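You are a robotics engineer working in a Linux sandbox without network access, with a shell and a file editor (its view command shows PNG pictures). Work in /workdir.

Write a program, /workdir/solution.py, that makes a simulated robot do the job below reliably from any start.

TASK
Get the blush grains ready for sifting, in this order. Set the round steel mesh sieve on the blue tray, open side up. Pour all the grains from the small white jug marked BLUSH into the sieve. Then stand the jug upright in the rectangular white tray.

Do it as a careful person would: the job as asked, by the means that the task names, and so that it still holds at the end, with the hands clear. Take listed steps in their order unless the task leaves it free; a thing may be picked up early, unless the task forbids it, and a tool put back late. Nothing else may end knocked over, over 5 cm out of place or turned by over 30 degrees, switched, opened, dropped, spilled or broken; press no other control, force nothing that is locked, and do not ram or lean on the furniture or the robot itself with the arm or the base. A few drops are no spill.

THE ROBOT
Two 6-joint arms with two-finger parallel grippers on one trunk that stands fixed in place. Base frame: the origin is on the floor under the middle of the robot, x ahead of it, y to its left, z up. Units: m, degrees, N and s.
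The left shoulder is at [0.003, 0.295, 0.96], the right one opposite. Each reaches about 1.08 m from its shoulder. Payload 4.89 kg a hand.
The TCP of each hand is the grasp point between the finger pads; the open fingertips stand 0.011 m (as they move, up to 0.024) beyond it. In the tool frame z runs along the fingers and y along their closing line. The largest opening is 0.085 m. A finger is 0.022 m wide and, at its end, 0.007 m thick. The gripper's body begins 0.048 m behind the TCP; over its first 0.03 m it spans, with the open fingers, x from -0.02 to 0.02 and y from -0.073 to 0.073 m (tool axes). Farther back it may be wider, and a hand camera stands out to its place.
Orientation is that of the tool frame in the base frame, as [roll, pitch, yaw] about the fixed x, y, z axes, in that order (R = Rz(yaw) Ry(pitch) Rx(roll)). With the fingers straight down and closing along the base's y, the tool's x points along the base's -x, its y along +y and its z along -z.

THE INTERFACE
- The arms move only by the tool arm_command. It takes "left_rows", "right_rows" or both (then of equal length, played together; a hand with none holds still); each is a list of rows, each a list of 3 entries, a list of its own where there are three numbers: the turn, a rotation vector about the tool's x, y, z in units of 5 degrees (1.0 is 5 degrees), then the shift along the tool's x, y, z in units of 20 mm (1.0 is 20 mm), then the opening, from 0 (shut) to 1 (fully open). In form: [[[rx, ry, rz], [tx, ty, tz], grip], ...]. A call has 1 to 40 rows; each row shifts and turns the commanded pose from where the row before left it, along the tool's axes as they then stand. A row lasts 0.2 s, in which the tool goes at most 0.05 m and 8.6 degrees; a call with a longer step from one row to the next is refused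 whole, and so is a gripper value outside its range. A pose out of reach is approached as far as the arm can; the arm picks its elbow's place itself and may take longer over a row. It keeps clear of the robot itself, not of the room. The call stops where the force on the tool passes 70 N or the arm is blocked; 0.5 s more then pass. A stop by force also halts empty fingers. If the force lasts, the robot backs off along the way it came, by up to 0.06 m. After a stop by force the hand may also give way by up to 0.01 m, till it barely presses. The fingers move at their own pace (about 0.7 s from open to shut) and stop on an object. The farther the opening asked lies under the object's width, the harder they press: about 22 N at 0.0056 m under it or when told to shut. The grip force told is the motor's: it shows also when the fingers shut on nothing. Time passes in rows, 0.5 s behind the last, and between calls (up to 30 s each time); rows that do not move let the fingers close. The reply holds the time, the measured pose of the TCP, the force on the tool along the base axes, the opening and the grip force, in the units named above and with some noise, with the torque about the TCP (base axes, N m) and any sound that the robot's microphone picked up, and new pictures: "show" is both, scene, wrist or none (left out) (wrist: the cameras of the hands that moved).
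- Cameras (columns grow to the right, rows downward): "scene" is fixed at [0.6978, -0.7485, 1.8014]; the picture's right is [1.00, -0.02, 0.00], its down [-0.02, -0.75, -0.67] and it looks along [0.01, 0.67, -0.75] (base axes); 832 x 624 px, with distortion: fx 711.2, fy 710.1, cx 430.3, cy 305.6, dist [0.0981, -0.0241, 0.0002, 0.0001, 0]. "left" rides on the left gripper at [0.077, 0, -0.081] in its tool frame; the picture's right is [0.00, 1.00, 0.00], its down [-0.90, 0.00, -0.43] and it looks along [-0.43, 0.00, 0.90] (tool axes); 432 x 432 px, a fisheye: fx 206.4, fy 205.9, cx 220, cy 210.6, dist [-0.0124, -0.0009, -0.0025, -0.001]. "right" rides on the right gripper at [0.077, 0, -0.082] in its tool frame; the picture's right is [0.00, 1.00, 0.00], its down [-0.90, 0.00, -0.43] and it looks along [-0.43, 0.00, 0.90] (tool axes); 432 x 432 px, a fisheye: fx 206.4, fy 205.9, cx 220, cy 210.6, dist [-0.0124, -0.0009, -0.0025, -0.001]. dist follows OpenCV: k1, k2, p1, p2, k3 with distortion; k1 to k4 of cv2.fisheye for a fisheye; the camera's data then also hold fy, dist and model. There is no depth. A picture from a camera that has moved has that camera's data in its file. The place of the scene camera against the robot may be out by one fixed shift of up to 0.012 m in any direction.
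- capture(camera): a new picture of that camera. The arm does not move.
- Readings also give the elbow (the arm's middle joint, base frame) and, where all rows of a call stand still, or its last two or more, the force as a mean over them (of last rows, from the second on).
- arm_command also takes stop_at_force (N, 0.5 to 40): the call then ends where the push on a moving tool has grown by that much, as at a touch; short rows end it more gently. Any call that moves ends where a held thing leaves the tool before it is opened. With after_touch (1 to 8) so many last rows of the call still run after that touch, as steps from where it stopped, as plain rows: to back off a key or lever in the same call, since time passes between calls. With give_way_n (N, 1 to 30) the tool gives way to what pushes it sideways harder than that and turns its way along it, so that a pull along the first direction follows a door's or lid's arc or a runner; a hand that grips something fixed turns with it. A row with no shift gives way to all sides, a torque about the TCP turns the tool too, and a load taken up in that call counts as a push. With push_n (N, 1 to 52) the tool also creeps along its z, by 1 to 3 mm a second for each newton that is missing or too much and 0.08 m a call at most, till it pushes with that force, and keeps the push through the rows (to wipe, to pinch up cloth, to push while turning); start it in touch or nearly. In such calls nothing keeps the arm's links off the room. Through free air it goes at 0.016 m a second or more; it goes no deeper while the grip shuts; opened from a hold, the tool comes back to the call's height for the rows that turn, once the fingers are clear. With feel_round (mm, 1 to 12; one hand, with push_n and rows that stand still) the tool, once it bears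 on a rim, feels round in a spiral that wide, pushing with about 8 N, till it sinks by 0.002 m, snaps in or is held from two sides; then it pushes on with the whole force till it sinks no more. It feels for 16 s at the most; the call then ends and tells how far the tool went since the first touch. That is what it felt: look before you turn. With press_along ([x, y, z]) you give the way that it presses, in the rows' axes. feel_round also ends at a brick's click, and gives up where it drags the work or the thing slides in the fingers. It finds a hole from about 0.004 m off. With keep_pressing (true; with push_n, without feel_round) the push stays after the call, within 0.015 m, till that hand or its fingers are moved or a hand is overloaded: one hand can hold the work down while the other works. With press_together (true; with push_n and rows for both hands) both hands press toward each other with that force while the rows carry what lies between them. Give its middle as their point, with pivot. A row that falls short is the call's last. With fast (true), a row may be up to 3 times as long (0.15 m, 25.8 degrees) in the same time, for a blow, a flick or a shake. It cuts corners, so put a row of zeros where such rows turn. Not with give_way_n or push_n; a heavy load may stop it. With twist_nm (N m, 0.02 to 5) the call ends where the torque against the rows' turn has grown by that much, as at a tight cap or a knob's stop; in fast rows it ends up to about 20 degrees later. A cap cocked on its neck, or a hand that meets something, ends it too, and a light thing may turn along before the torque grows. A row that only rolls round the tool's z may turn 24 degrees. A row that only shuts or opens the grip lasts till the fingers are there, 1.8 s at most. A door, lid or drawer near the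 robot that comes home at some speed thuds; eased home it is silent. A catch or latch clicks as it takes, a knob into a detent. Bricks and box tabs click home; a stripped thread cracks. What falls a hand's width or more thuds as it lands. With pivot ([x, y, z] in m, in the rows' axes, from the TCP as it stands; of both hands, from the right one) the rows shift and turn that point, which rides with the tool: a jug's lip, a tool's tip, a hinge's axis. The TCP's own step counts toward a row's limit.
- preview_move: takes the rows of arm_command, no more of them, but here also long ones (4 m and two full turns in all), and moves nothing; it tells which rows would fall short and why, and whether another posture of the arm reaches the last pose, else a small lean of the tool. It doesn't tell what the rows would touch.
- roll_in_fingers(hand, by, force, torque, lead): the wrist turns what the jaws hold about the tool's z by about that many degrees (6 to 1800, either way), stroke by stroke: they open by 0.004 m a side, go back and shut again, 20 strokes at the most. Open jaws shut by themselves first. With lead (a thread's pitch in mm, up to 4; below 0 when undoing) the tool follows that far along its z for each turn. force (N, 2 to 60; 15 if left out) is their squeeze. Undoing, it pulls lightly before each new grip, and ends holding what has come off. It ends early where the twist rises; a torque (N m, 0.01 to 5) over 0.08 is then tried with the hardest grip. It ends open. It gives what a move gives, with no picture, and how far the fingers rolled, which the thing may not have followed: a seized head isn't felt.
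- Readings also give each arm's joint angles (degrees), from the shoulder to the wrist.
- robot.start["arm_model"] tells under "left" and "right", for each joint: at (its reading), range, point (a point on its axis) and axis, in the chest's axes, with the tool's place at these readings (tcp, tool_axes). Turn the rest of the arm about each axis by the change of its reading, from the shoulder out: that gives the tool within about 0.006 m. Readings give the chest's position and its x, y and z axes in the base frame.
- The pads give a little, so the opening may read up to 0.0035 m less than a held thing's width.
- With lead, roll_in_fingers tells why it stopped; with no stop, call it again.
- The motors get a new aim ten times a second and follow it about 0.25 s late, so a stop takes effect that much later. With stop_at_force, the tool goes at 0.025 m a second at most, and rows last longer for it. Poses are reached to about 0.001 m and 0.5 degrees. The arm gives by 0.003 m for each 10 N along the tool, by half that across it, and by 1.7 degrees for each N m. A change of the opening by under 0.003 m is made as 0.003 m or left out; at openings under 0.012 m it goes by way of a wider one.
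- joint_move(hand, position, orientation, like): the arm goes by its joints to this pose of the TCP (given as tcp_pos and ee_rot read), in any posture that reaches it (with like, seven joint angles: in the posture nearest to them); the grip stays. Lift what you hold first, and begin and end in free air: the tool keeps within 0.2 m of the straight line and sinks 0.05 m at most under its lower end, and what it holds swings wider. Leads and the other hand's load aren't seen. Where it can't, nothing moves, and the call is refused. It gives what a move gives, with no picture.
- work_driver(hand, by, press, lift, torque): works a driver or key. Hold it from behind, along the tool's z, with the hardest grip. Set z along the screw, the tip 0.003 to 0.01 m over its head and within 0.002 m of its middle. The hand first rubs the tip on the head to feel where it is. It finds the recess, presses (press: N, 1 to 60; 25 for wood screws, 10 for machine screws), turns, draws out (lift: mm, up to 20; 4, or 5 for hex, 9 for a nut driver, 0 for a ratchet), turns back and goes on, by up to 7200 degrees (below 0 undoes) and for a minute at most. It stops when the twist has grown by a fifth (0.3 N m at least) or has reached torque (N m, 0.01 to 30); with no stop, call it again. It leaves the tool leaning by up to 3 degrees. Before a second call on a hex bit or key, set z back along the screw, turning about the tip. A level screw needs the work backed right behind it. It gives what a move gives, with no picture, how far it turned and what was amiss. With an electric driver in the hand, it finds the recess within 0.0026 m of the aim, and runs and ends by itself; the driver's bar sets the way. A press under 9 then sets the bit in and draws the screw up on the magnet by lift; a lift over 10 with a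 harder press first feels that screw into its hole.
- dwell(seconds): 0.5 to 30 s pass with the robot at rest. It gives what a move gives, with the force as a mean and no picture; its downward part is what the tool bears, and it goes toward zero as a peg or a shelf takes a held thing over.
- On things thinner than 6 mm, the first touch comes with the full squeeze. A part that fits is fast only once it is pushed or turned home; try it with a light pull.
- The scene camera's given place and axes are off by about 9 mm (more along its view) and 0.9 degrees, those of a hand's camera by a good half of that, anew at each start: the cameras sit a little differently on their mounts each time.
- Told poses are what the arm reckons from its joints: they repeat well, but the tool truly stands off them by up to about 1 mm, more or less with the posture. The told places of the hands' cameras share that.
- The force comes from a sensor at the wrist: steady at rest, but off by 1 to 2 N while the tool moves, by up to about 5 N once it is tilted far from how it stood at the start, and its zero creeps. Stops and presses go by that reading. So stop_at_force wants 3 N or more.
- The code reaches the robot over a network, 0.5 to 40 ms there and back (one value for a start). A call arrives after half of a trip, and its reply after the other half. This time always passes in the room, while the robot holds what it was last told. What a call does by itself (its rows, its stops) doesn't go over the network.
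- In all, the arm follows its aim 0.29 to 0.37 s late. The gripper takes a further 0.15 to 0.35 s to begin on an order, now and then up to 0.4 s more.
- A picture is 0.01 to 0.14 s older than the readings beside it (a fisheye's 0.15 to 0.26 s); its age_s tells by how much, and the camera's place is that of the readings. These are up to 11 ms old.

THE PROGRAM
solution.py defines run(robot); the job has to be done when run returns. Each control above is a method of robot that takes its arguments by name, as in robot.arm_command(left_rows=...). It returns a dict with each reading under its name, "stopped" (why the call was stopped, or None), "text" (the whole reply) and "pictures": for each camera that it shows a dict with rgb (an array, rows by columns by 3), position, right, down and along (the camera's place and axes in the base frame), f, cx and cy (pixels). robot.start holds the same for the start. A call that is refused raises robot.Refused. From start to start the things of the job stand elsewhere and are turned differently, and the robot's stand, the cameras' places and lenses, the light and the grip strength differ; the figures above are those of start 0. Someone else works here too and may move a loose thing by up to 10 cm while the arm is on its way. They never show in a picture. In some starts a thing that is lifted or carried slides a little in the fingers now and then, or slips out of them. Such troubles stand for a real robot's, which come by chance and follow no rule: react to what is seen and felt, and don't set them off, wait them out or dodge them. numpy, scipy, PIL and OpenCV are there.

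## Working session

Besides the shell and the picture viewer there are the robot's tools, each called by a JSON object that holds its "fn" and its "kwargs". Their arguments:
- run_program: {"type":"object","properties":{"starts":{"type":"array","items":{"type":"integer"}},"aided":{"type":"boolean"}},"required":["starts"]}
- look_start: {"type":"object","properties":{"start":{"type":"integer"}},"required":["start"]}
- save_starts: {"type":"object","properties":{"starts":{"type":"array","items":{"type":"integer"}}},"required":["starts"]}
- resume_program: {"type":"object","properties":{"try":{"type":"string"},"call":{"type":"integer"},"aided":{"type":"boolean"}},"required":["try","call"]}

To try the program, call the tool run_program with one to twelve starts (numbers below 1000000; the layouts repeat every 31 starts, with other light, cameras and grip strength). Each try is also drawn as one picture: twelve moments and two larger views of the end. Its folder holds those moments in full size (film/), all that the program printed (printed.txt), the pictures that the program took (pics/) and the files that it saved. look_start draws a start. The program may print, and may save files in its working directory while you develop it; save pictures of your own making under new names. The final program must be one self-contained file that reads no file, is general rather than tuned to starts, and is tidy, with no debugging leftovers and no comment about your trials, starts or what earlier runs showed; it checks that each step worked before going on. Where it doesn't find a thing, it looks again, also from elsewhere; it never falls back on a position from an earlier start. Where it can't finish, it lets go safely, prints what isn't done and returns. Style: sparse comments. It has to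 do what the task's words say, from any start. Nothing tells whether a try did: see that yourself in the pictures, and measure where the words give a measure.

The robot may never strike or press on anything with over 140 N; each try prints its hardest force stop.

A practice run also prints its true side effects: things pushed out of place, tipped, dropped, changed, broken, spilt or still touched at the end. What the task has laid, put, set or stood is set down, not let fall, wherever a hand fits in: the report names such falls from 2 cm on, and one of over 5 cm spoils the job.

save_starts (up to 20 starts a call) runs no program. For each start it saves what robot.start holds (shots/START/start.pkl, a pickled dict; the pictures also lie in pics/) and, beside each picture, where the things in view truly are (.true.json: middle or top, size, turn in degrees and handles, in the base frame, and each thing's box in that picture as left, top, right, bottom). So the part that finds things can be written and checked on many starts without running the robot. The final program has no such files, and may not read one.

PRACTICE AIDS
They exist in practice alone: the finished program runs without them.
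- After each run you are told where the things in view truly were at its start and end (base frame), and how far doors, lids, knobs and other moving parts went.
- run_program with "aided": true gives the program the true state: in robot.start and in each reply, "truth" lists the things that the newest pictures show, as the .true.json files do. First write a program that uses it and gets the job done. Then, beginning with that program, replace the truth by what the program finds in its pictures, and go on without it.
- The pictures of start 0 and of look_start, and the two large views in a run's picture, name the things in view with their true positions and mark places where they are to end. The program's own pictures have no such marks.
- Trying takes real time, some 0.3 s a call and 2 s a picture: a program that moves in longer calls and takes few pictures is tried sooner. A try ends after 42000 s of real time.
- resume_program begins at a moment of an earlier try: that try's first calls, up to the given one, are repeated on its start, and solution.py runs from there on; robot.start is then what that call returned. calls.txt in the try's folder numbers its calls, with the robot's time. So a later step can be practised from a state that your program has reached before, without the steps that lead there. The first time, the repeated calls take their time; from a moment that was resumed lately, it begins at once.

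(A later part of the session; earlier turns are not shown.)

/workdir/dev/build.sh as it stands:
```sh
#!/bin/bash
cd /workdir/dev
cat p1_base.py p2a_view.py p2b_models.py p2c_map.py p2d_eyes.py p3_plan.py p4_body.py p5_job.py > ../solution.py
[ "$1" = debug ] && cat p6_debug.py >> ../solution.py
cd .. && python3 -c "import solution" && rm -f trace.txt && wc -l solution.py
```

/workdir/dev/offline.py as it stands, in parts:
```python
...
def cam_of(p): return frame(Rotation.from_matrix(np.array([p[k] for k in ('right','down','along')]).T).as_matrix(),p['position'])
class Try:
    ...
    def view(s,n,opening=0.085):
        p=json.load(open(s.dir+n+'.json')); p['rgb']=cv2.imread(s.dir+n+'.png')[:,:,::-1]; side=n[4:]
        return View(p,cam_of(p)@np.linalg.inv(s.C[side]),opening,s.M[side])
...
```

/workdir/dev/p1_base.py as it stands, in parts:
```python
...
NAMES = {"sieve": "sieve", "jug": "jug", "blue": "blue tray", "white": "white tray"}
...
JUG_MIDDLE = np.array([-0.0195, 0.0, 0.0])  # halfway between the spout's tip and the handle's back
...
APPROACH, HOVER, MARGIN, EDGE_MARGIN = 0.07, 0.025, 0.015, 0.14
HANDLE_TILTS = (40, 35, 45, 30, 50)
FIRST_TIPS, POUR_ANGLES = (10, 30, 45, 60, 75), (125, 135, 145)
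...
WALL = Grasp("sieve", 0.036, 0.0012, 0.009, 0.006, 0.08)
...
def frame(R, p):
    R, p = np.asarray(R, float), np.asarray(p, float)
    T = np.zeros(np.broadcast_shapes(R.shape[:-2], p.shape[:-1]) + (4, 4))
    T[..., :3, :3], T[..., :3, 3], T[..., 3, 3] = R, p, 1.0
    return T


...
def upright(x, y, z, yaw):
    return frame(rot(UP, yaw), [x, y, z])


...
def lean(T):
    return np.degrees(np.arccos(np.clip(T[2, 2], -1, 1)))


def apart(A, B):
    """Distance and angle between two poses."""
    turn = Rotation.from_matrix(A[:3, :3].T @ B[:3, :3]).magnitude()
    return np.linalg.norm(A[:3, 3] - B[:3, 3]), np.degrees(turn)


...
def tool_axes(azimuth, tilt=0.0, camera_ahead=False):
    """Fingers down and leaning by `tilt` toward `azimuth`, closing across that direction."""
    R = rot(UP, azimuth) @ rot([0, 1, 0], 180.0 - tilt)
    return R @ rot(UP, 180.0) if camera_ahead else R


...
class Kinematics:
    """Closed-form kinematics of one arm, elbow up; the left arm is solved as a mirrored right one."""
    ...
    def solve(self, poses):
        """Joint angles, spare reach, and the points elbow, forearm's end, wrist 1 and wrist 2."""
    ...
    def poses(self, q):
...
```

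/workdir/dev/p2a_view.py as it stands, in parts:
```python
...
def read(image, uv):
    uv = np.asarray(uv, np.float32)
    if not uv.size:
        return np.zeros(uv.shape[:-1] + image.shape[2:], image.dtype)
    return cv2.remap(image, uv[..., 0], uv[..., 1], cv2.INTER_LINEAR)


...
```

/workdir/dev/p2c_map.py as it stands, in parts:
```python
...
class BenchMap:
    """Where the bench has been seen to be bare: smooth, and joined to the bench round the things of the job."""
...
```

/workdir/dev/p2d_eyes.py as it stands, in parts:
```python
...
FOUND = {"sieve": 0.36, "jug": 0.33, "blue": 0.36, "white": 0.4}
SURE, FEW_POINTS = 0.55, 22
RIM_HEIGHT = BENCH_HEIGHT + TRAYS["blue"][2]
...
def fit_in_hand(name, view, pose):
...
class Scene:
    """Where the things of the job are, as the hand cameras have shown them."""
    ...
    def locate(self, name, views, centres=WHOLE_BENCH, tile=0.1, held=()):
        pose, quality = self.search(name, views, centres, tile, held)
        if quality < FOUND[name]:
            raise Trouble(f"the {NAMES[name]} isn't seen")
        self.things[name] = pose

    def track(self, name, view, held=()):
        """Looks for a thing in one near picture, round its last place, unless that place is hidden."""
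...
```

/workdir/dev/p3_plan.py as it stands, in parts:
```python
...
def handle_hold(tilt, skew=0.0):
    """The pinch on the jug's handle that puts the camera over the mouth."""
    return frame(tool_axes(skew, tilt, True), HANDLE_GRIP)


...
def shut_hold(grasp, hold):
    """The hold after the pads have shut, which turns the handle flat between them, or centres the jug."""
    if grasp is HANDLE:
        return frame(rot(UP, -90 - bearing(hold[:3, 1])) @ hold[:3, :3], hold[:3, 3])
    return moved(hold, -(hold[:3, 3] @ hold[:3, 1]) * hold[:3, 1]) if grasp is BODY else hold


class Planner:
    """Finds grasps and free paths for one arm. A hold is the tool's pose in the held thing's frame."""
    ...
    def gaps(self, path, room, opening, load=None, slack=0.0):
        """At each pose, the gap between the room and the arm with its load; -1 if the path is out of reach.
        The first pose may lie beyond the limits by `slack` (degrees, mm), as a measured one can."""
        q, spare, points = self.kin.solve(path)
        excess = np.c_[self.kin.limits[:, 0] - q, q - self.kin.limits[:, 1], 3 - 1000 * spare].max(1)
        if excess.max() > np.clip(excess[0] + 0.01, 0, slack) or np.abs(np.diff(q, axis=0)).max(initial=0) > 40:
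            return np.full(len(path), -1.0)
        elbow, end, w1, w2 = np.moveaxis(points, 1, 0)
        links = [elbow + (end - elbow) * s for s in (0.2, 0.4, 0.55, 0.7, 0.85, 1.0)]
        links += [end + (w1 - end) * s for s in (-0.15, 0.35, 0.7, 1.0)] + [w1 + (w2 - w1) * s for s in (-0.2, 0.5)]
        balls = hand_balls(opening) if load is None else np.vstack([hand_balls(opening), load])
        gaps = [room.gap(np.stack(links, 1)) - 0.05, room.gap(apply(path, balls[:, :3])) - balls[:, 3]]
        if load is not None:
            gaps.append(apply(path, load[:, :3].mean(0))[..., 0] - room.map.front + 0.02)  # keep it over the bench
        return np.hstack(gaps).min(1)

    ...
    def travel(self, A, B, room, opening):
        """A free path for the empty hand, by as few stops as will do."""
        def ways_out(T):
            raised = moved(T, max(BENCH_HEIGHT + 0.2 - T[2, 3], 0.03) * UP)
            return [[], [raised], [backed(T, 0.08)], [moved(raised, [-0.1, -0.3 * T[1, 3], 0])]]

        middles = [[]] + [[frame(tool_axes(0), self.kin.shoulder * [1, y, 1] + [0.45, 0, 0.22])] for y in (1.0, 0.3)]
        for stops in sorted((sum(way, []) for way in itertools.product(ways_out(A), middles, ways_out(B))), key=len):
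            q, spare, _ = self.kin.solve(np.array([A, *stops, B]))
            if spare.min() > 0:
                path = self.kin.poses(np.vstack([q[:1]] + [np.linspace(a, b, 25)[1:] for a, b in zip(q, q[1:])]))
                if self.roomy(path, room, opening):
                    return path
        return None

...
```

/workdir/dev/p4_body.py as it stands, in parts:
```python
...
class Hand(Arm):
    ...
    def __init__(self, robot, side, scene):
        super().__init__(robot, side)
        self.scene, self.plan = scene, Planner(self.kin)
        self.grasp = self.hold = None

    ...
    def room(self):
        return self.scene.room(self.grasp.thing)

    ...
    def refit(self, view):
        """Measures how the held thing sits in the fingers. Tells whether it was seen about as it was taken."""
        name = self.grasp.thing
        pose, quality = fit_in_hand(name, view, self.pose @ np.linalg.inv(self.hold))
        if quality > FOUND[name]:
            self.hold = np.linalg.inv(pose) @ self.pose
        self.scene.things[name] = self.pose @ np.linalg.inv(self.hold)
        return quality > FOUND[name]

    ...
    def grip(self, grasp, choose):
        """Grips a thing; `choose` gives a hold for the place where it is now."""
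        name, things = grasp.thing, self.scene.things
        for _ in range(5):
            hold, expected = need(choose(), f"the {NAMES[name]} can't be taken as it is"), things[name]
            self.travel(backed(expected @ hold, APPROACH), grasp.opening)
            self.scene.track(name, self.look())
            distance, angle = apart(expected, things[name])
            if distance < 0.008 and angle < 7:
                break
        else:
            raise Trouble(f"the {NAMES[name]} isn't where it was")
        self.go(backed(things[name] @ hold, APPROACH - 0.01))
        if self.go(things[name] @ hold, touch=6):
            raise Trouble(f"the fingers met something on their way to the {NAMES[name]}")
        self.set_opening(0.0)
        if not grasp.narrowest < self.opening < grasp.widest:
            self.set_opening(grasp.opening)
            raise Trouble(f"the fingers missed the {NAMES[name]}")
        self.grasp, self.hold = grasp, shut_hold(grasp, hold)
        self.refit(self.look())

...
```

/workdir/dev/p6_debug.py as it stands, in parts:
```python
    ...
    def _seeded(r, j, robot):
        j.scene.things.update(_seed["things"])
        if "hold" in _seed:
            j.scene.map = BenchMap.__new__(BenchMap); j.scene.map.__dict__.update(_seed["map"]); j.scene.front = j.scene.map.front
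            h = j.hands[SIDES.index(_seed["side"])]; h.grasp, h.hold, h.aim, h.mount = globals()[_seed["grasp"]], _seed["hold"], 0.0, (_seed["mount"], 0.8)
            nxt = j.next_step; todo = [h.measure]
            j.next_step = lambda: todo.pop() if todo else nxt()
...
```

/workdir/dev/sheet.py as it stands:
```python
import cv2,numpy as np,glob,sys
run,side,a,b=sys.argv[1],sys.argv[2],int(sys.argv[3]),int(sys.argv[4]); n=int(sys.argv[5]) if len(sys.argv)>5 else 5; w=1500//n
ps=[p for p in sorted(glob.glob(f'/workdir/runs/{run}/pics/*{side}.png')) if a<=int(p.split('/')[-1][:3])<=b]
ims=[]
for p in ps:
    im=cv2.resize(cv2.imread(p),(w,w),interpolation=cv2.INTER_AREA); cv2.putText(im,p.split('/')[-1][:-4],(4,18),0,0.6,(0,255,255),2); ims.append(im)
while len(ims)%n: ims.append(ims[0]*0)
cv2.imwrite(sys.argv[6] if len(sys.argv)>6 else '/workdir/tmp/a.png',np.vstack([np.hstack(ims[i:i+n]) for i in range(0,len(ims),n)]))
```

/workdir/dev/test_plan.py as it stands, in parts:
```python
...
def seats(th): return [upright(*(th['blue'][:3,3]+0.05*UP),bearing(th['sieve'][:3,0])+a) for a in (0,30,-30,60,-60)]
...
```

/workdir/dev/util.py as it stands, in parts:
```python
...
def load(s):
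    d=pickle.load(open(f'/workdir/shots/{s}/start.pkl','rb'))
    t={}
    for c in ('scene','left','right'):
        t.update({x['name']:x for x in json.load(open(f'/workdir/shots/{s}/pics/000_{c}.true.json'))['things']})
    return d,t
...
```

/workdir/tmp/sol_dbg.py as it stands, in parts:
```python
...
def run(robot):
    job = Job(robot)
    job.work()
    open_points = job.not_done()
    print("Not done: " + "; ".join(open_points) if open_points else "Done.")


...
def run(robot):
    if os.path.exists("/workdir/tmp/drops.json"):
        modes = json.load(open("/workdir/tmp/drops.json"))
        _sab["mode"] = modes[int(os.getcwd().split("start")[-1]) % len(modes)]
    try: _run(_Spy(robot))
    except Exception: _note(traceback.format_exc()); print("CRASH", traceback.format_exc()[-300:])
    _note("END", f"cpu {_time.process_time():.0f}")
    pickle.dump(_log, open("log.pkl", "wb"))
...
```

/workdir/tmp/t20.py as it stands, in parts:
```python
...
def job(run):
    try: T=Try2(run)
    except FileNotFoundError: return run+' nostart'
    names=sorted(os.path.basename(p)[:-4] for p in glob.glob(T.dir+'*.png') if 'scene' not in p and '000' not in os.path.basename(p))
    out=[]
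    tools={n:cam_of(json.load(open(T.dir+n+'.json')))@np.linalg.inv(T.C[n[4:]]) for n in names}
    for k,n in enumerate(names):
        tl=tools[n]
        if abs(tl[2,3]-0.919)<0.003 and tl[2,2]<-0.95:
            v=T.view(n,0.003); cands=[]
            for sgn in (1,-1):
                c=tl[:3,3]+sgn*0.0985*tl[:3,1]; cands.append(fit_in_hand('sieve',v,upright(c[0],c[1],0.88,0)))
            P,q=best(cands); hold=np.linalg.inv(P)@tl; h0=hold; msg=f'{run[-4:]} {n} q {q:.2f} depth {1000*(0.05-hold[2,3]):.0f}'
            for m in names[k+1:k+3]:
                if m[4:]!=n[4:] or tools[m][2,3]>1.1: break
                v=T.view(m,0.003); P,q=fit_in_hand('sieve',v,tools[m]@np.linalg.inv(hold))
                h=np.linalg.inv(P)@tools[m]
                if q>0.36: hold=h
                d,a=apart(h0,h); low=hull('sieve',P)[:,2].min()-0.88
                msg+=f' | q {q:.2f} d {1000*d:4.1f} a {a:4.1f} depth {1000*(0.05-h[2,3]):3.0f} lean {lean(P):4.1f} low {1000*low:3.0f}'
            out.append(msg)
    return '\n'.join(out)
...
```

```bash
cd /workdir && OMP_NUM_THREADS=1 python3 tmp/t20.py | grep -v nostart
```

```text
1026 031_right q 0.51 depth 11 | q 0.28 d  3.4 a  8.0 depth   8 lean  7.7 low  51 | q 0.30 d  4.5 a  7.2 depth   8 lean  7.6 low  51
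1026 068_right q 0.40 depth 6 | q 0.38 d  3.3 a  0.3 depth   4 lean  0.5 low  72 | q 0.36 d  5.2 a  2.8 depth  10 lean  2.3 low  67
1026 121_left q 0.11 depth 9 | q 0.10 d  2.8 a  6.9 depth   9 lean  3.1 low  34
1026 150_left q 0.15 depth 10 | q 0.11 d 12.4 a  7.8 depth  -2 lean 10.6 low -10 | q 0.11 d  1.3 a  2.8 depth  10 lean  1.0 low  40
1036 031_right q 0.57 depth 9 | q 0.59 d  0.4 a  0.3 depth   9 lean  0.9 low  75 | q 0.59 d  0.4 a  0.5 depth   9 lean  2.0 low  67
1037 031_right q 0.56 depth 15 | q 0.71 d  2.5 a  1.6 depth  15 lean  3.1 low  74 | q 0.65 d  2.6 a  1.5 depth  16 lean  0.6 low  75
1038 033_right q 0.55 depth 12 | q 0.68 d  2.0 a  1.3 depth  14 lean  2.5 low  75 | q 0.65 d  4.1 a  1.1 depth  14 lean  0.9 low  75
1039 027_right q 0.48 depth 8
1039 060_right q 0.49 depth 10 | q 0.48 d  3.0 a  1.2 depth  12 lean  1.7 low  75 | q 0.50 d  4.1 a  1.7 depth  13 lean  1.7 low  75
1040 027_right q 0.54 depth 11 | q 0.65 d  5.1 a  3.6 depth  16 lean  2.8 low  74 | q 0.70 d  2.8 a  3.9 depth  14 lean  0.2 low  75
1041 028_right q 0.58 depth 12 | q 0.63 d  1.6 a  1.7 depth  13 lean  1.7 low  77 | q 0.62 d  0.8 a  2.2 depth  11 lean  0.8 low  72
1042 029_right q 0.48 depth 7 | q 0.50 d  2.5 a  2.0 depth   7 lean  2.1 low  69 | q 0.56 d  2.5 a  2.2 depth   7 lean  0.5 low  76
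1043 027_right q 0.51 depth 10 | q 0.51 d  1.5 a  1.3 depth  11 lean  1.2 low  76 | q 0.56 d  2.9 a  1.0 depth  12 lean  1.4 low  72
1044 059_right q 0.60 depth 15 | q 0.66 d  1.7 a  1.2 depth  16 lean  2.8 low  76 | q 0.73 d  4.1 a  1.8 depth  14 lean  1.0 low  74
1045 027_right q 0.61 depth 13 | q 0.66 d  3.4 a  1.3 depth  14 lean  2.5 low  75 | q 0.69 d  6.5 a  2.5 depth  14 lean  0.2 low  76
1046 029_right q 0.56 depth 15 | q 0.66 d  0.5 a  0.8 depth  14 lean  2.0 low  76 | q 0.78 d  3.5 a  0.9 depth  12 lean  0.9 low  71
1047 028_right q 0.53 depth 10
1047 059_right q 0.57 depth 11 | q 0.58 d  4.4 a  2.4 depth  15 lean  2.4 low  75 | q 0.57 d  4.1 a  2.3 depth  14 lean  0.6 low  75
1039 029_right q 0.40 depth 12 | q 0.47 d  1.4 a  1.1 depth  11 lean  1.5 low  74 | q 0.51 d  6.4 a  3.2 depth   6 lean  1.5 low  63
1040 027_right q 0.57 depth 7 | q 0.64 d  3.1 a  3.1 depth  10 lean  1.8 low  73 | q 0.66 d  3.5 a  2.4 depth  10 lean  1.3 low  69
1048 027_right q 0.53 depth 13 | q 0.57 d  1.2 a  0.8 depth  14 lean  2.0 low  76 | q 0.56 d  7.2 a  2.5 depth  20 lean  2.1 low  74
1049 027_right q 0.52 depth 12 | q 0.60 d  3.1 a  1.5 depth  14 lean  2.8 low  73 | q 0.59 d  3.5 a  1.5 depth  15 lean  0.4 low  76
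1050 031_right q 0.50 depth 13 | q 0.58 d  0.6 a  1.0 depth  13 lean  1.9 low  76 | q 0.60 d  2.9 a  3.0 depth  16 lean  1.7 low  77
1051 059_right q 0.45 depth 8 | q 0.49 d  3.5 a  1.5 depth  12 lean  2.0 low  74 | q 0.48 d  3.8 a  1.7 depth  12 lean  0.5 low  77
1052 027_right q 0.45 depth 16 | q 0.51 d  1.6 a  1.9 depth  17 lean  3.7 low  73 | q 0.62 d  4.4 a  1.8 depth  12 lean  1.6 low  73
1053 027_right q 0.46 depth 11 | q 0.55 d  0.5 a  0.4 depth  11 lean  1.0 low  78 | q 0.49 d  1.6 a  0.8 depth  12 lean  0.6 low  76
1054 028_right q 0.45 depth 15 | q 0.53 d  2.8 a  1.7 depth  15 lean  2.6 low  75 | q 0.59 d  3.6 a  1.7 depth  14 lean  2.1 low  70
1055 029_right q 0.44 depth 15 | q 0.52 d  6.0 a  2.7 depth   9 lean  0.6 low  76 | q 0.48 d  5.5 a  4.0 depth  10 lean  0.4 low  72
1056 027_right q 0.54 depth 12 | q 0.65 d  2.5 a  3.4 depth  12 lean  2.5 low  72 | q 0.67 d  3.3 a  3.8 depth  12 lean  1.2 low  71
1057 029_right q 0.55 depth 14 | q 0.66 d  0.2 a  0.3 depth  14 lean  2.4 low  75 | q 0.65 d  2.5 a  1.5 depth  16 lean  1.5 low  74
1058 033_right q 0.50 depth 10 | q 0.54 d  2.5 a  0.8 depth   8 lean  1.2 low  73 | q 0.54 d  2.9 a  0.7 depth   8 lean  0.5 low 123
1059 029_right q 0.48 depth 9 | q 0.55 d  3.7 a  1.2 depth  12 lean  0.9 low  77 | q 0.54 d  6.7 a  2.7 depth  14 lean  0.3 low  76
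1060 031_right q 0.57 depth 9 | q 0.60 d  3.8 a  2.1 depth  11 lean  1.6 low  75 | q 0.51 d  8.2 a  3.1 depth  16 lean  2.1 low  74
1061 029_right q 0.58 depth 12 | q 0.58 d  3.6 a  2.4 depth  16 lean  2.6 low  75 | q 0.63 d  1.7 a  1.8 depth  13 lean  0.5 low  74
1062 031_right q 0.58 depth 9 | q 0.61 d  5.6 a  2.2 depth  13 lean  1.9 low  76 | q 0.54 d  5.4 a  2.1 depth  13 lean  1.3 low  75
1063 029_right q 0.51 depth 11 | q 0.55 d  0.6 a  0.5 depth  10 lean  0.8 low  77 | q 0.55 d  0.6 a  0.8 depth  11 lean  0.1 low  75
1064 028_right q 0.59 depth 12 | q 0.67 d  2.9 a  1.8 depth  14 lean  2.9 low  72 | q 0.69 d  2.6 a  1.4 depth  12 lean  0.8 low  73
1065 029_right q 0.60 depth 12 | q 0.65 d  2.4 a  1.1 depth  11 lean  0.9 low  78 | q 0.62 d  4.3 a  2.8 depth  16 lean  2.1 low  71
1066 031_right q 0.54 depth 9
1066 064_right q 0.54 depth 8 | q 0.63 d 13.3 a  6.7 depth  -5 lean  7.0 low  40 | q 0.24 d 15.5 a  8.3 depth  -7 lean  8.7 low  66
1066 102_right q 0.59 depth 10 | q 0.63 d  4.4 a  3.2 depth  14 lean  3.0 low  73 | q 0.64 d  4.6 a  2.7 depth  14 lean  0.7 low  73
1067 029_right q 0.44 depth 8 | q 0.52 d  3.9 a  2.5 depth   9 lean  1.3 low  74 | q 0.53 d  2.5 a  2.5 depth   9 lean  1.2 low  72
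1068 031_right q 0.42 depth 7 | q 0.43 d  2.3 a  1.7 depth   9 lean  0.6 low  75 | q 0.40 d  5.7 a  2.5 depth  11 lean  0.1 low 123
1069 031_right q 0.44 depth 14 | q 0.58 d  5.0 a  2.3 depth  11 lean  1.2 low  77 | q 0.62 d  2.3 a  1.3 depth  14 lean  0.5 low  74
1070 028_right q 0.48 depth 11 | q 0.56 d  3.5 a  2.0 depth  12 lean  1.8 low  75 | q 0.55 d  2.2 a  1.1 depth  13 lean  0.1 low  77
1071 027_right q 0.60 depth 11 | q 0.70 d  3.6 a  1.2 depth  13 lean  2.5 low  73 | q 0.72 d  4.2 a  1.4 depth  14 lean  0.6 low  75
1072 027_right q 0.58 depth 14 | q 0.64 d  2.5 a  3.3 depth  14 lean  3.0 low  73 | q 0.64 d  2.3 a  3.2 depth  15 lean  0.4 low  75
1073 028_right q 0.58 depth 17 | q 0.74 d  3.2 a  2.1 depth  16 lean  1.7 low  78 | q 0.71 d  8.0 a  4.1 depth  10 lean  2.7 low  62
1074 027_right q 0.53 depth 12 | q 0.68 d  1.4 a  1.5 depth  13 lean  2.2 low  75 | q 0.77 d  2.1 a  3.3 depth  13 lean  0.5 low  75
1075 027_right q 0.53 depth 13 | q 0.61 d  1.5 a  1.3 depth  13 lean  2.2 low  75 | q 0.57 d  2.4 a  1.4 depth  15 lean  1.0 low  73
1076 028_right q 0.54 depth 12 | q 0.63 d  2.6 a  2.6 depth  15 lean  2.3 low  76 | q 0.67 d  1.8 a  1.8 depth  13 lean  0.3 low  73
1077 029_right q 0.58 depth 12 | q 0.67 d  5.4 a  1.7 depth  16 lean  2.4 low  76 | q 0.66 d  5.9 a  1.8 depth  16 lean  0.2 low  73
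1078 027_right q 0.51 depth 9 | q 0.62 d  3.6 a  1.4 depth  12 lean  1.2 low  76 | q 0.60 d  5.3 a  4.9 depth  12 lean  5.1 low  61
1079 027_right q 0.56 depth 13 | q 0.58 d  2.3 a  1.5 depth  15 lean  2.5 low  74 | q 0.59 d  4.0 a  4.3 depth  16 lean  1.9 low  72
1080 027_right q 0.61 depth 12 | q 0.69 d  2.6 a  2.3 depth  14 lean  2.9 low  74 | q 0.74 d  2.7 a  2.2 depth  14 lean  0.5 low  75
1081 029_right q 0.57 depth 13 | q 0.61 d  3.3 a  1.5 depth  15 lean  2.2 low  77 | q 0.62 d  3.9 a  1.9 depth  16 lean  0.4 low  74
1082 029_right q 0.49 depth 7 | q 0.54 d  3.8 a  2.0 depth   8 lean  1.2 low  73 | q 0.53 d  3.7 a  2.2 depth   8 lean  0.5 low  74
1083 027_right q 0.52 depth 8 | q 0.64 d  3.2 a  2.9 depth  11 lean  1.5 low  75 | q 0.63 d  9.3 a  4.8 depth  17 lean  1.0 low  74
```

```bash
cd /workdir && python3 - <<'E'
s=open('tmp/t20.py').read()
s=s.replace("msg=f'{run[-4:]} {n} q {q:.2f} depth {1000*(0.05-hold[2,3]):.0f}'","nom=np.linalg.inv(upright(P[0,3],P[1,3],0.88,0))@tl; q0=q; msg=f'{run[-4:]} {n} q {q:.2f} sink {1000*(0.88-P[2,3]):3.0f}'")
s=s.replace("msg+=f' | q {q:.2f} d {1000*d:4.1f} a {a:4.1f} depth {1000*(0.05-h[2,3]):3.0f} lean {lean(P):4.1f} low {1000*low:3.0f}'","msg+=f' | {q/q0:.2f} {1000*((tools[m]@np.linalg.inv(nom))[2,3]-P[2,3]):3.0f}'")
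s=s.replace("abs(tl[2,3]-0.919)<0.003 and tl[2,2]<-0.95","abs(tl[2,3]-0.919)<0.004 and tl[2,2]<-0.95 and 'right' in n").replace("Pool(4)","Pool(2)")
open('tmp/t21.py','w').write(s)
E
OMP_NUM_THREADS=1 python3 tmp/t21.py | grep -v nostart | sed 's/_right//' | paste - - ; ls runs | grep 1012; ls runs/033_start1081/pics | grep png | tr '\n' ' '
```

```text
1026 031 q 0.51 sink   2 | 0.55  16 | 0.58  15	1026 068 q 0.40 sink   3 | 0.94   6 | 0.90   4
1036 031 q 0.57 sink   2 | 1.03   3 | 1.03   3	1037 031 q 0.56 sink  -1 | 1.27   0 | 1.16   0
1038 033 q 0.55 sink   1 | 1.22  -0 | 1.18   0	1039 027 q 0.48 sink   2
1039 060 q 0.49 sink   2 | 0.99   1 | 1.02   0	1040 027 q 0.54 sink  -1 | 1.21  -0 | 1.29   2
1041 028 q 0.58 sink   2 | 1.08   1 | 1.06   2	1042 029 q 0.48 sink   4 | 1.05   7 | 1.18   7
1043 027 q 0.51 sink   3 | 1.01   2 | 1.11   2	1044 059 q 0.60 sink  -2 | 1.09  -1 | 1.21  -1
1045 027 q 0.61 sink   0 | 1.08   1 | 1.14   1	1046 029 q 0.56 sink  -2 | 1.17  -0 | 1.39   1
1047 028 q 0.53 sink  -2	1047 059 q 0.57 sink  -0 | 1.02  -1 | 1.01  -1
1039 029 q 0.40 sink   1 | 1.19   3 | 1.30  12	1040 027 q 0.57 sink   3 | 1.11   3 | 1.15   3
1048 027 q 0.53 sink   0 | 1.07   0 | 1.06  -3	1049 027 q 0.52 sink   0 | 1.14   1 | 1.13   0
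1050 031 q 0.50 sink  -1 | 1.16  -0 | 1.19  -1	1051 059 q 0.45 sink   3 | 1.08   2 | 1.07   2
1052 027 q 0.45 sink  -2 | 1.12  -1 | 1.37   4	1053 027 q 0.46 sink   0 | 1.21  -0 | 1.07  -0
1054 028 q 0.45 sink  -0 | 1.18   0 | 1.32   1	1055 029 q 0.44 sink   0 | 1.17   3 | 1.08   2
1056 027 q 0.54 sink   1 | 1.20   3 | 1.24   3	1057 029 q 0.55 sink  -0 | 1.18   0 | 1.18  -1
1058 033 q 0.50 sink   2 | 1.09   5 | 1.09   5	1059 029 q 0.48 sink   1 | 1.14   0 | 1.13  -0
1060 031 q 0.57 sink   2 | 1.05   1 | 0.90  -1	1061 029 q 0.58 sink  -1 | 1.00  -2 | 1.10  -0
1062 031 q 0.58 sink   3 | 1.06   1 | 0.93   2	1063 029 q 0.51 sink   1 | 1.10   3 | 1.08   3
1064 028 q 0.59 sink   1 | 1.14   1 | 1.18   2	1065 029 q 0.60 sink  -0 | 1.09   1 | 1.03  -1
1066 031 q 0.54 sink   1	1066 064 q 0.54 sink   3 | 1.17  28 | 0.44  23
1066 102 q 0.59 sink   1 | 1.06   1 | 1.07   0	1067 029 q 0.44 sink   4 | 1.18   4 | 1.20   4
1068 031 q 0.42 sink   4 | 1.02   4 | 0.97   2	1069 031 q 0.44 sink   1 | 1.32   2 | 1.42   1
1070 028 q 0.48 sink   0 | 1.18   1 | 1.15   0	1071 027 q 0.60 sink   2 | 1.16   2 | 1.19   1
1072 027 q 0.58 sink   0 | 1.09   2 | 1.11   1	1073 028 q 0.58 sink  -2 | 1.26  -1 | 1.22   7
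1074 027 q 0.53 sink   0 | 1.28   1 | 1.46   1	1075 027 q 0.53 sink  -0 | 1.16   1 | 1.08   0
1076 028 q 0.54 sink   0 | 1.17   0 | 1.24   0	1077 029 q 0.58 sink   0 | 1.16  -2 | 1.14  -2
1078 027 q 0.51 sink   2 | 1.23   2 | 1.19   4	1079 027 q 0.56 sink   0 | 1.02   0 | 1.05   0
1080 027 q 0.61 sink   1 | 1.12   0 | 1.20   0	1081 029 q 0.57 sink  -0 | 1.07  -1 | 1.10  -1
1082 029 q 0.49 sink   4 | 1.11   4 | 1.08   4	1083 027 q 0.52 sink   1 | 1.24   2 | 1.21  -1
023_start1012
025_start1012
000_left.png 000_right.png 000_scene.png 004_left.png 006_left.png 009_left.png 013_right.png 016_right.png 019_right.png 022_right.png 024_right.png 029_right.png 031_right.png 034_right.png 041_right.png 046_left.png 051_left.png 053_left.png 056_left.png 064_left.png 068_left.png 075_left.png 078_left.png 
```

```bash
cd /workdir && cat > tmp/t22.py <<'E'
exec(open('/workdir/dev/offline.py').read())
import os
T=Try('033_start1081'); names=sorted(os.path.basename(p)[:-4] for p in glob.glob(T.dir+'*.png') if '000' not in os.path.basename(p))
sc=Scene(); views=[T.view(n) for n in names[:6]]
for n in NAMES: sc.locate(n,views)
sc.map=BenchMap(views,sc.things); sc.front=sc.map.front
sc.things['sieve']=sc.seats()[0]; sc.things['jug']=upright(0.935,0.225,0.884,-39)@frame(np.eye(3),-JUG_MIDDLE)
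v=T.view(names[-1]); sc.track('sieve',v); sc.track('blue',v)
print({n:p[:3,3].round(3).tolist() for n,p in sc.things.items()})
K=Kinematics(T.start,'left'); L=Planner(K); A=v.tool; B=frame(tool_axes(0),K.shoulder+K.mirror*[0.33,-0.1,0.25])
print(A.round(3)); print(K.solve(np.array([A,B]))[:2]); print(K.limits)
print(L.gaps(A[None],sc.room(),0.085,slack=2.5), L.travel(A,B,sc.room(),0.085) is not None)
q=K.solve(np.array([A,B]))[0]; path=K.poses(np.linspace(q[0],q[1],25)); print(K.solve(path)[1].round(4), L.gaps(path,sc.room(),0.085,slack=2.5).round(3))
E
python3 tmp/t22.py
```

```text
{'sieve': [0.661, 0.017, 0.93], 'jug': [0.95, 0.213, 0.884], 'blue': [0.66, 0.016, 0.88], 'white': [0.937, 0.223, 0.88]}
[[-8.33e-01  5.53e-01 -2.00e-03  7.28e-01]
 [ 5.53e-01  8.33e-01  1.00e-03 -2.60e-02]
 [ 2.00e-03  0.00e+00 -1.00e+00  1.15e+00]
 [ 0.00e+00  0.00e+00  0.00e+00  1.00e+00]]
(array([[ 24.16067318,  55.76994108,   4.71618602,  60.36153224,
         90.03249553,  -9.4295415 ],
       [-39.73084861, -22.35334344,  97.7278277 ,  75.37448426,
         90.        , -39.73084861]]), array([0.00069069, 0.27895145]))
[[-166.  166.]
 [ -91.  108.]
 [   6.  160.]
 [ -62.  269.]
 [  22.  158.]
 [-171.  171.]]
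[0.10901897] True
[0.0007 0.0023 0.0048 0.0083 0.0127 0.018  0.0242 0.0313 0.0393 0.0482
 0.058  0.0686 0.0801 0.0925 0.1056 0.1196 0.1344 0.1499 0.1662 0.1833
 0.2011 0.2195 0.2387 0.2585 0.279 ] [0.109 0.1   0.092 0.089 0.088 0.091 0.096 0.103 0.113 0.125 0.139 0.155
 0.141 0.126 0.132 0.134 0.157 0.18  0.203 0.226 0.25  0.244 0.239 0.235
 0.232]
```

```bash
cd /workdir && cat > tmp/t23.py <<'E'
exec(open('/workdir/dev/offline.py').read())
import os
from multiprocessing import Pool
def job(run):
    try: T=Try(run)
    except FileNotFoundError: return 'nostart'
    names=sorted(os.path.basename(p)[:-4] for p in glob.glob(T.dir+'*.png') if 'scene' not in p and '000' not in os.path.basename(p))
    tools={n:cam_of(json.load(open(T.dir+n+'.json')))@np.linalg.inv(T.C[n[4:]]) for n in names}; out=[]
    for k,n in enumerate(names):
        tl=tools[n]; tilt=180-lean(tl)
        if abs(tl[2,3]-0.942)<0.004 and 28<tilt<52:
            nom=hold=handle_hold(tilt); msg=f'{run[-4:]} {n[:3]}'
            for m in names[k:k+6]:
                if m[4:]!=n[4:]: break
                P,q=fit_in_hand('jug',T.view(m,0.012),tools[m]@np.linalg.inv(hold)); h=np.linalg.inv(P)@tools[m]
                if q<0.2: break
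                if q>0.33: hold=h
                d,a=apart(nom,h); msg+=f' | {q:.2f} {1000*d:2.0f}mm {a:2.0f}d {1000*apart(np.linalg.inv(nom),np.linalg.inv(h))[0]:2.0f}'
            out.append(msg)
    return '\n'.join(out)
if __name__=='__main__':
    with Pool(2) as p:
        for r in p.imap(job,sorted(os.path.basename(r) for r in glob.glob('/workdir/runs/*_start1[01]??'))): print(r,flush=True)
E
OMP_NUM_THREADS=1 python3 tmp/t23.py | grep -v nostart | cut -c1-125; python3 dev/sheet.py 033_start1074 left 45 135 7 tmp/a.png;  python3 dev/sheet.py 033_start1078 left 45 135 7 tmp/b.png; python3 -c "
import cv2,numpy as np
cv2.imwrite('/workdir/tmp/a.png',np.vstack([cv2.imread('/workdir/tmp/%s.png'%k) for k in 'ab']))"
```

```text
1026 089 | 0.82  1mm  1d  1 | 0.80  2mm  2d  2
1026 189 | 0.82  4mm  3d  4 | 0.77  2mm  2d  4 | 0.73  2mm 11d 19 | 0.77  2mm 11d 19 | 0.71  3mm 13d 22
1036 052 | 0.81  2mm  1d  2 | 0.82  1mm  1d  1 | 0.81  2mm  1d  2 | 0.80  2mm  1d  1 | 0.64  1mm  1d  1 | 0.20  4mm  3d  5
1037 052 | 0.80  2mm  2d  1 | 0.76  2mm  1d  2 | 0.76  2mm  1d  3 | 0.78  2mm  1d  3 | 0.69  2mm  1d  3
1038 055 | 0.83  2mm  1d  2 | 0.81  2mm  1d  2 | 0.78  2mm  2d  2 | 0.77  2mm  1d  2 | 0.55  7mm  3d  7
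1039 080 | 0.82  1mm  0d  1
1040 049 | 0.78  1mm  1d  1
1040 117 | 0.77  1mm  1d  0
1040 179 | 0.79  2mm  2d  1 | 0.80  2mm  1d  1 | 0.74  1mm  1d  0 | 0.77  3mm  5d  6 | 0.65  2mm  2d  2
1041 050 | 0.42  4mm  0d  4 | 0.21  6mm 11d 16 | 0.22 12mm  6d  3 | 0.22 11mm 11d 27
1041 086 | 0.43  4mm  0d  4 | 0.66  6mm  4d  6 | 0.75  4mm  3d  4 | 0.76  3mm  2d  3 | 0.62  1mm  2d  5 | 0.30  9mm 21d 24
1042 051 | 0.79  5mm  3d  4 | 0.81  2mm  1d  1 | 0.78  2mm  1d  1 | 0.77  2mm  1d  1 | 0.60  3mm  1d  4
1043 049 | 0.78  1mm  0d  1 | 0.78  1mm  1d  1 | 0.72  2mm  2d  2 | 0.72  4mm  3d  4 | 0.63  3mm  2d  3
1044 080 | 0.78  1mm  1d  1 | 0.80  1mm  1d  1 | 0.73  1mm  1d  1 | 0.72  1mm  1d  1 | 0.52  1mm  2d  2
1045 048 | 0.57  3mm  2d  2 | 0.77  1mm  1d  1 | 0.80  1mm  1d  1 | 0.77  3mm  3d  3 | 0.56  3mm  2d  2 | 0.23 10mm  9d 14
1046 050 | 0.49  6mm  4d  6 | 0.64  3mm  3d  5 | 0.69  1mm  1d  2 | 0.70  1mm  1d  2 | 0.59  1mm  2d  2 | 0.22  7mm  4d  7
1047 080 | 0.67  2mm  1d  2 | 0.74  5mm  4d  5 | 0.73  2mm  5d  9 | 0.78  1mm  6d 10 | 0.67  1mm  6d 10
1039 051 | 0.82  1mm  1d  1 | 0.81  1mm  0d  1 | 0.71  1mm  1d  1 | 0.70  1mm  1d  1 | 0.44  8mm  7d  8
1040 049 | 0.78  2mm  2d  1 | 0.78  3mm  2d  3 | 0.74  2mm  2d  1 | 0.72  2mm  5d  6 | 0.67  1mm  5d  6 | 0.20  5mm 18d 26
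1048 048 | 0.66  1mm  1d  1 | 0.72  1mm  1d  1 | 0.72  2mm  1d  2 | 0.77  1mm  8d 12 | 0.69  1mm  6d 10
1049 049 | 0.83  0mm  1d  1 | 0.79  1mm  0d  1 | 0.68  4mm  5d  6 | 0.71  4mm  3d  4 | 0.61  5mm  2d  5 | 0.23 10mm  3d  9
1050 053 | 0.74  1mm  3d  4 | 0.67  4mm  4d  5 | 0.73  3mm  4d  5 | 0.72  2mm  4d  4 | 0.66  5mm  5d  6
1051 078 | 0.63  2mm  2d  2 | 0.64  2mm  1d  2 | 0.64  1mm  1d  1 | 0.60  1mm  1d  1 | 0.58  1mm  1d  0
1052 048 | 0.65  1mm  0d  1
1052 097 | 0.80  1mm  1d  2 | 0.73  1mm  4d  5 | 0.72  1mm  4d  5 | 0.80  1mm  4d  5
1052 136 | 0.80  1mm  1d  1 | 0.72  1mm  1d  2 | 0.76  2mm  1d  2 | 0.73  2mm  1d  2 | 0.60  5mm  1d  7
1053 049 | 0.76  1mm  1d  1 | 0.77  1mm  0d  1 | 0.74  1mm  1d  1 | 0.75  3mm  3d  4 | 0.50  9mm  5d  9
1054 051 | 0.85  1mm  0d  0 | 0.84  1mm  1d  1 | 0.77  3mm  2d  2 | 0.79  6mm  4d  6 | 0.61  6mm  4d  6
1055 051 | 0.78  2mm  1d  1 | 0.80  2mm  1d  1 | 0.76  2mm  1d  1 | 0.74  2mm  1d  1 | 0.53  2mm  1d  1
1056 070 | 0.84  2mm  1d  1 | 0.76  2mm  1d  1 | 0.77  2mm  1d  1 | 0.77  2mm  1d  1 | 0.55  2mm  2d  1
1057 049 | 0.85  1mm  1d  2 | 0.82  1mm  1d  2 | 0.73  1mm  7d  9 | 0.73  2mm  7d  9 | 0.57  3mm  6d  9
1058 054 | 0.51  2mm  2d  2 | 0.74  1mm  2d  2 | 0.76  1mm  2d  1 | 0.76  1mm  1d  1 | 0.53  5mm  4d  5
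1059 070 | 0.81  2mm  1d  1 | 0.64  2mm  1d  2 | 0.73  3mm  1d  2 | 0.73  3mm  1d  2 | 0.65  3mm  2d  1
1060 074 | 0.81  1mm  1d  0 | 0.71  1mm  2d  4 | 0.67  2mm  6d  9 | 0.68  3mm  4d  4 | 0.68  3mm  6d  9
1061 072 | 0.83  1mm  1d  1 | 0.81  2mm  1d  1 | 0.81  2mm  2d  5 | 0.76  1mm  4d  6 | 0.63  5mm  7d  9
1062 052 | 0.60  1mm  2d  2 | 0.63  3mm  4d  5 | 0.79  2mm  2d  3 | 0.80  2mm  2d  3 | 0.60  3mm  4d  5
1063 051 | 0.81  0mm  1d  0 | 0.82  1mm  1d  0 | 0.55  1mm 13d 21 | 0.69  5mm 15d 18 | 0.60  6mm 18d 22 | 0.62  5mm 18d 22
1064 050 | 0.80  2mm  2d  1 | 0.79  1mm  1d  1 | 0.75  5mm  4d  5 | 0.77  4mm  4d  4 | 0.70  4mm  3d  3
1065 051 | 0.80  1mm  1d  1 | 0.85  1mm  4d  5 | 0.81  1mm  4d  5 | 0.76  2mm  1d  3 | 0.67  2mm  1d  1
1066 141 | 0.83  1mm  1d  1 | 0.80  1mm  1d  1 | 0.79  1mm  1d  1 | 0.74  1mm  5d  7 | 0.64  1mm  1d  2
1067 050 | 0.76  2mm  1d  1 | 0.74  2mm  2d  2 | 0.73  2mm  2d  2 | 0.73  2mm  2d  2 | 0.56  2mm  2d  3 | 0.23  8mm 17d 19
1068 052 | 0.81  2mm  1d  1 | 0.82  2mm  1d  1 | 0.79  2mm  1d  1 | 0.76  2mm  1d  1 | 0.67  5mm  3d  4
1069 053 | 0.80  0mm  1d  1 | 0.82  1mm  1d  1 | 0.77  1mm  1d  2 | 0.76  1mm  1d  2 | 0.59  2mm  1d  2
1070 051 | 0.80  2mm  2d  2 | 0.82  2mm  2d  2 | 0.78  3mm  2d  3 | 0.80  4mm  3d  4 | 0.51  4mm  3d  4
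1071 049 | 0.82  2mm  0d  2 | 0.81  2mm  0d  2 | 0.77  2mm  1d  2 | 0.74  1mm  1d  2 | 0.58  6mm  3d  7
1072 048 | 0.39  3mm  4d  4 | 0.72  2mm  3d  3 | 0.74  2mm  4d  7 | 0.73  1mm  2d  2 | 0.59  1mm  2d  5 | 0.29  4mm  4d  7
1073 050 | 0.69  1mm  1d  1 | 0.70  1mm  2d  3 | 0.74  1mm  2d  3 | 0.73  0mm  2d  3 | 0.67  5mm  5d  7
1074 049 | 0.79  1mm  1d  2
1074 100 | 0.83  1mm  1d  2 | 0.66  1mm  0d  1 | 0.56  2mm  5d  7 | 0.62  2mm  5d  7 | 0.64  3mm 12d 15
1075 049 | 0.78  1mm  0d  1 | 0.79  1mm  1d  1 | 0.79  1mm  1d  1 | 0.79  1mm  1d  1 | 0.61  1mm  1d  1
1076 050 | 0.56  2mm  2d  2 | 0.70  1mm  2d  2 | 0.77  1mm  2d  1 | 0.76  3mm  3d  3 | 0.52  3mm  3d  2
1077 050 | 0.64  5mm  4d  6 | 0.67  4mm  5d  6 | 0.75  2mm  4d  5 | 0.77  2mm  3d  4 | 0.63  5mm  5d  6
1078 048 | 0.67  1mm  1d  2
1078 078 | 0.69  1mm  0d  1 | 0.66  1mm  0d  1 | 0.75  1mm  3d  4 | 0.73  1mm  1d  1 | 0.62  1mm  1d  1 | 0.22 20mm  7d 16
1079 048 | 0.66  1mm  1d  1 | 0.66  2mm  1d  2 | 0.77  1mm  1d  2 | 0.76  1mm  1d  2 | 0.62  3mm 12d 20
1080 049 | 0.84  2mm  1d  0 | 0.80  2mm  2d  1 | 0.78  2mm  2d  1 | 0.76  3mm  2d  1 | 0.75  2mm  2d  1 | 0.25  9mm 22d 25
1081 051 | 0.81  1mm  1d  2 | 0.69  1mm  1d  2 | 0.65  1mm  1d  1 | 0.74  2mm  2d  3 | 0.59  3mm  2d  4
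1082 049 | 0.62  1mm  1d  2 | 0.65  1mm  1d  2 | 0.68  1mm  1d  1 | 0.67  1mm  1d  1 | 0.60  1mm  1d  2
1083 048 | 0.70  2mm  2d  2 | 0.77  2mm  2d  2 | 0.72  1mm  1d  1 | 0.73  2mm  2d  1 | 0.65  2mm  1d  1
```

View /workdir/tmp/a.png

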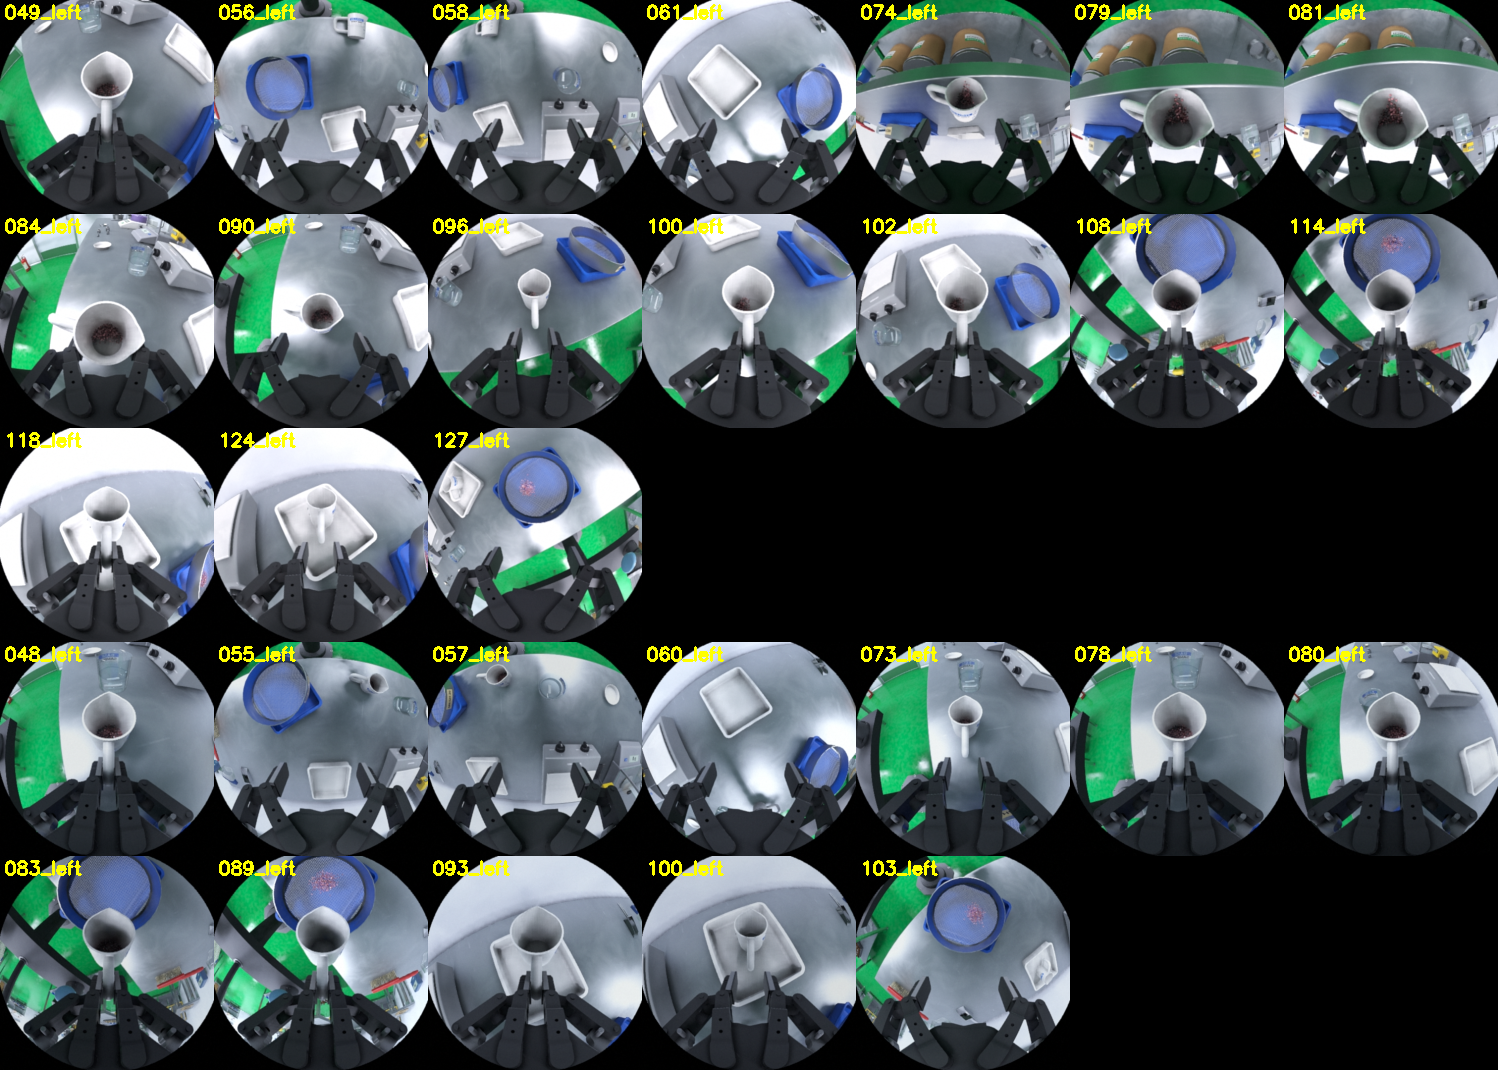

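```bash
cd /workdir && cp solution.py old/final_candidate3.py && python3 - <<'E'
def sub(f,a,b,n=1):
    s=open(f).read(); assert s.count(a)==n,(f,a,s.count(a)); open(f,'w').write(s.replace(a,b))
sub('dev/p1_base.py','''HANDLE_TILTS =''','''SLACK = 7.0  # how far a measured pose may lie beyond the planner's limits (degrees, mm)
MOST_SAG = 0.014  # of the sieve in the fingers; beyond it the pinch may give way
HANDLE_TILTS =''')
sub('dev/p3_plan.py','slack=2.5','slack=SLACK',2)
sub('dev/p4_body.py','slack=2.5','slack=SLACK',2)
sub('dev/p3_plan.py','''by `slack` (degrees, mm), as a measured one can."""''','''by `slack`."""''')
sub('dev/p3_plan.py','''            if spare.min() > 0:''','''            if spare[1:].min() > 0:''')
sub('dev/p2d_eyes.py','''SURE, FEW_POINTS = 0.55, 22''','''FOUND_IN_HAND, SURE, FEW_POINTS = 0.32, 0.55, 22''')
sub('dev/p4_body.py','quality > FOUND[name]','quality > FOUND_IN_HAND',2)
sub('dev/p4_body.py','self.grasp = self.hold = None','self.grasp = self.hold = self.first_hold = None')
sub('dev/p4_body.py','''        return quality > FOUND_IN_HAND
''','''        sag = (self.hold @ np.linalg.inv(self.first_hold))[2, 3]
        return quality > FOUND_IN_HAND and (self.grasp is not WALL or sag < MOST_SAG)
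''')
sub('dev/p4_body.py','''        self.grasp, self.hold = grasp, shut_hold(grasp, hold)
''','''        self.grasp = grasp
        self.hold = self.first_hold = shut_hold(grasp, hold)
''')
sub('dev/p6_debug.py','''            nxt = j.next_step;''','''            h.first_hold = h.hold
            nxt = j.next_step;''')
E
dev/build.sh && awk 'length>120' solution.py && cat > tmp/t24.py <<'E'
exec(open('/workdir/dev/offline.py').read())
T=Try('032_start1066'); sc=Scene(); views=[T.view(n) for n in ['039_left','041_left','044_left','048_right','051_right','054_right']]
for n in NAMES: sc.locate(n,views)
sc.map=BenchMap(views,sc.things); sc.front=sc.map.front; sc.track('sieve',T.view('059_right',0.036))
hold=np.linalg.inv(sc.things['sieve'])@T.view('064_right').tool; print(hold.round(3))
pickle.dump(dict(things=sc.things,map=sc.map.__dict__,side='right',grasp='WALL',hold=hold,mount=T.M['right']),open('tmp/seed.pkl','wb'))
E
python3 tmp/t24.py && dev/build.sh debug
```

```text
1430 solution.py
[[ 0.04  -0.999  0.002 -0.098]
 [-0.999 -0.04   0.001 -0.003]
 [-0.001 -0.002 -1.     0.039]
 [ 0.     0.     0.     1.   ]]
1521 solution.py
```

{"fn": "resume_program", "kwargs": {"try": "032_start1066", "call": 48}}

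```text
start 1066: the program ran to its end; ended at 292 s after 67 calls; force stops 0; side effects: none; picture: runs/037_start1066/film.png
truly, at the start (base frame, m): test sieve middle [0.672, -0.391, 0.905], turned -10.0 degrees; catch tray middle [0.75, -0.082, 0.905], turned -152.0 degrees; blush jug middle [0.714, 0.301, 0.92], turned 90.0 degrees; tray middle [1.006, 0.065, 0.9], turned 97.0 degrees; beaker middle [0.564, 0.42, 0.925], turned -172.0 degrees
truly, at the end (base frame, m): test sieve middle [0.752, -0.082, 0.955], turned -14.0 degrees; catch tray middle [0.75, -0.082, 0.905], turned -152.0 degrees; blush jug middle [1.003, 0.066, 0.924], turned -25.0 degrees; tray middle [1.006, 0.065, 0.9], turned 97.0 degrees; beaker middle [0.564, 0.42, 0.925], turned -172.0 degrees; weighing dish middle [0.62, 0.61, 0.89], turned 180.0 degrees; bench brush middle [0.749, -0.55, 0.919], turned -175.0 degrees
truly, parts that move: stirrer plate stir dial turns from 0 (shut) to 180 (open) degrees: 0 at the start, 0 to 0 on the way, 0 at the end; stirrer plate heat dial turns from 270 (shut) to 0 (open) degrees: 270 at the start, 270 to 270 on the way, 270 at the end; lab balance side door slides from 0 (shut) to 108 (open) mm: 0 at the start, 0 to 0 on the way, 0 at the end; lab balance tare button slides from 0 (shut) to 2 (open) mm: -0 at the start, -0 to -0 on the way, -0 at the end
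Trouble: the sieve has slid far in the fingers
Done.
```

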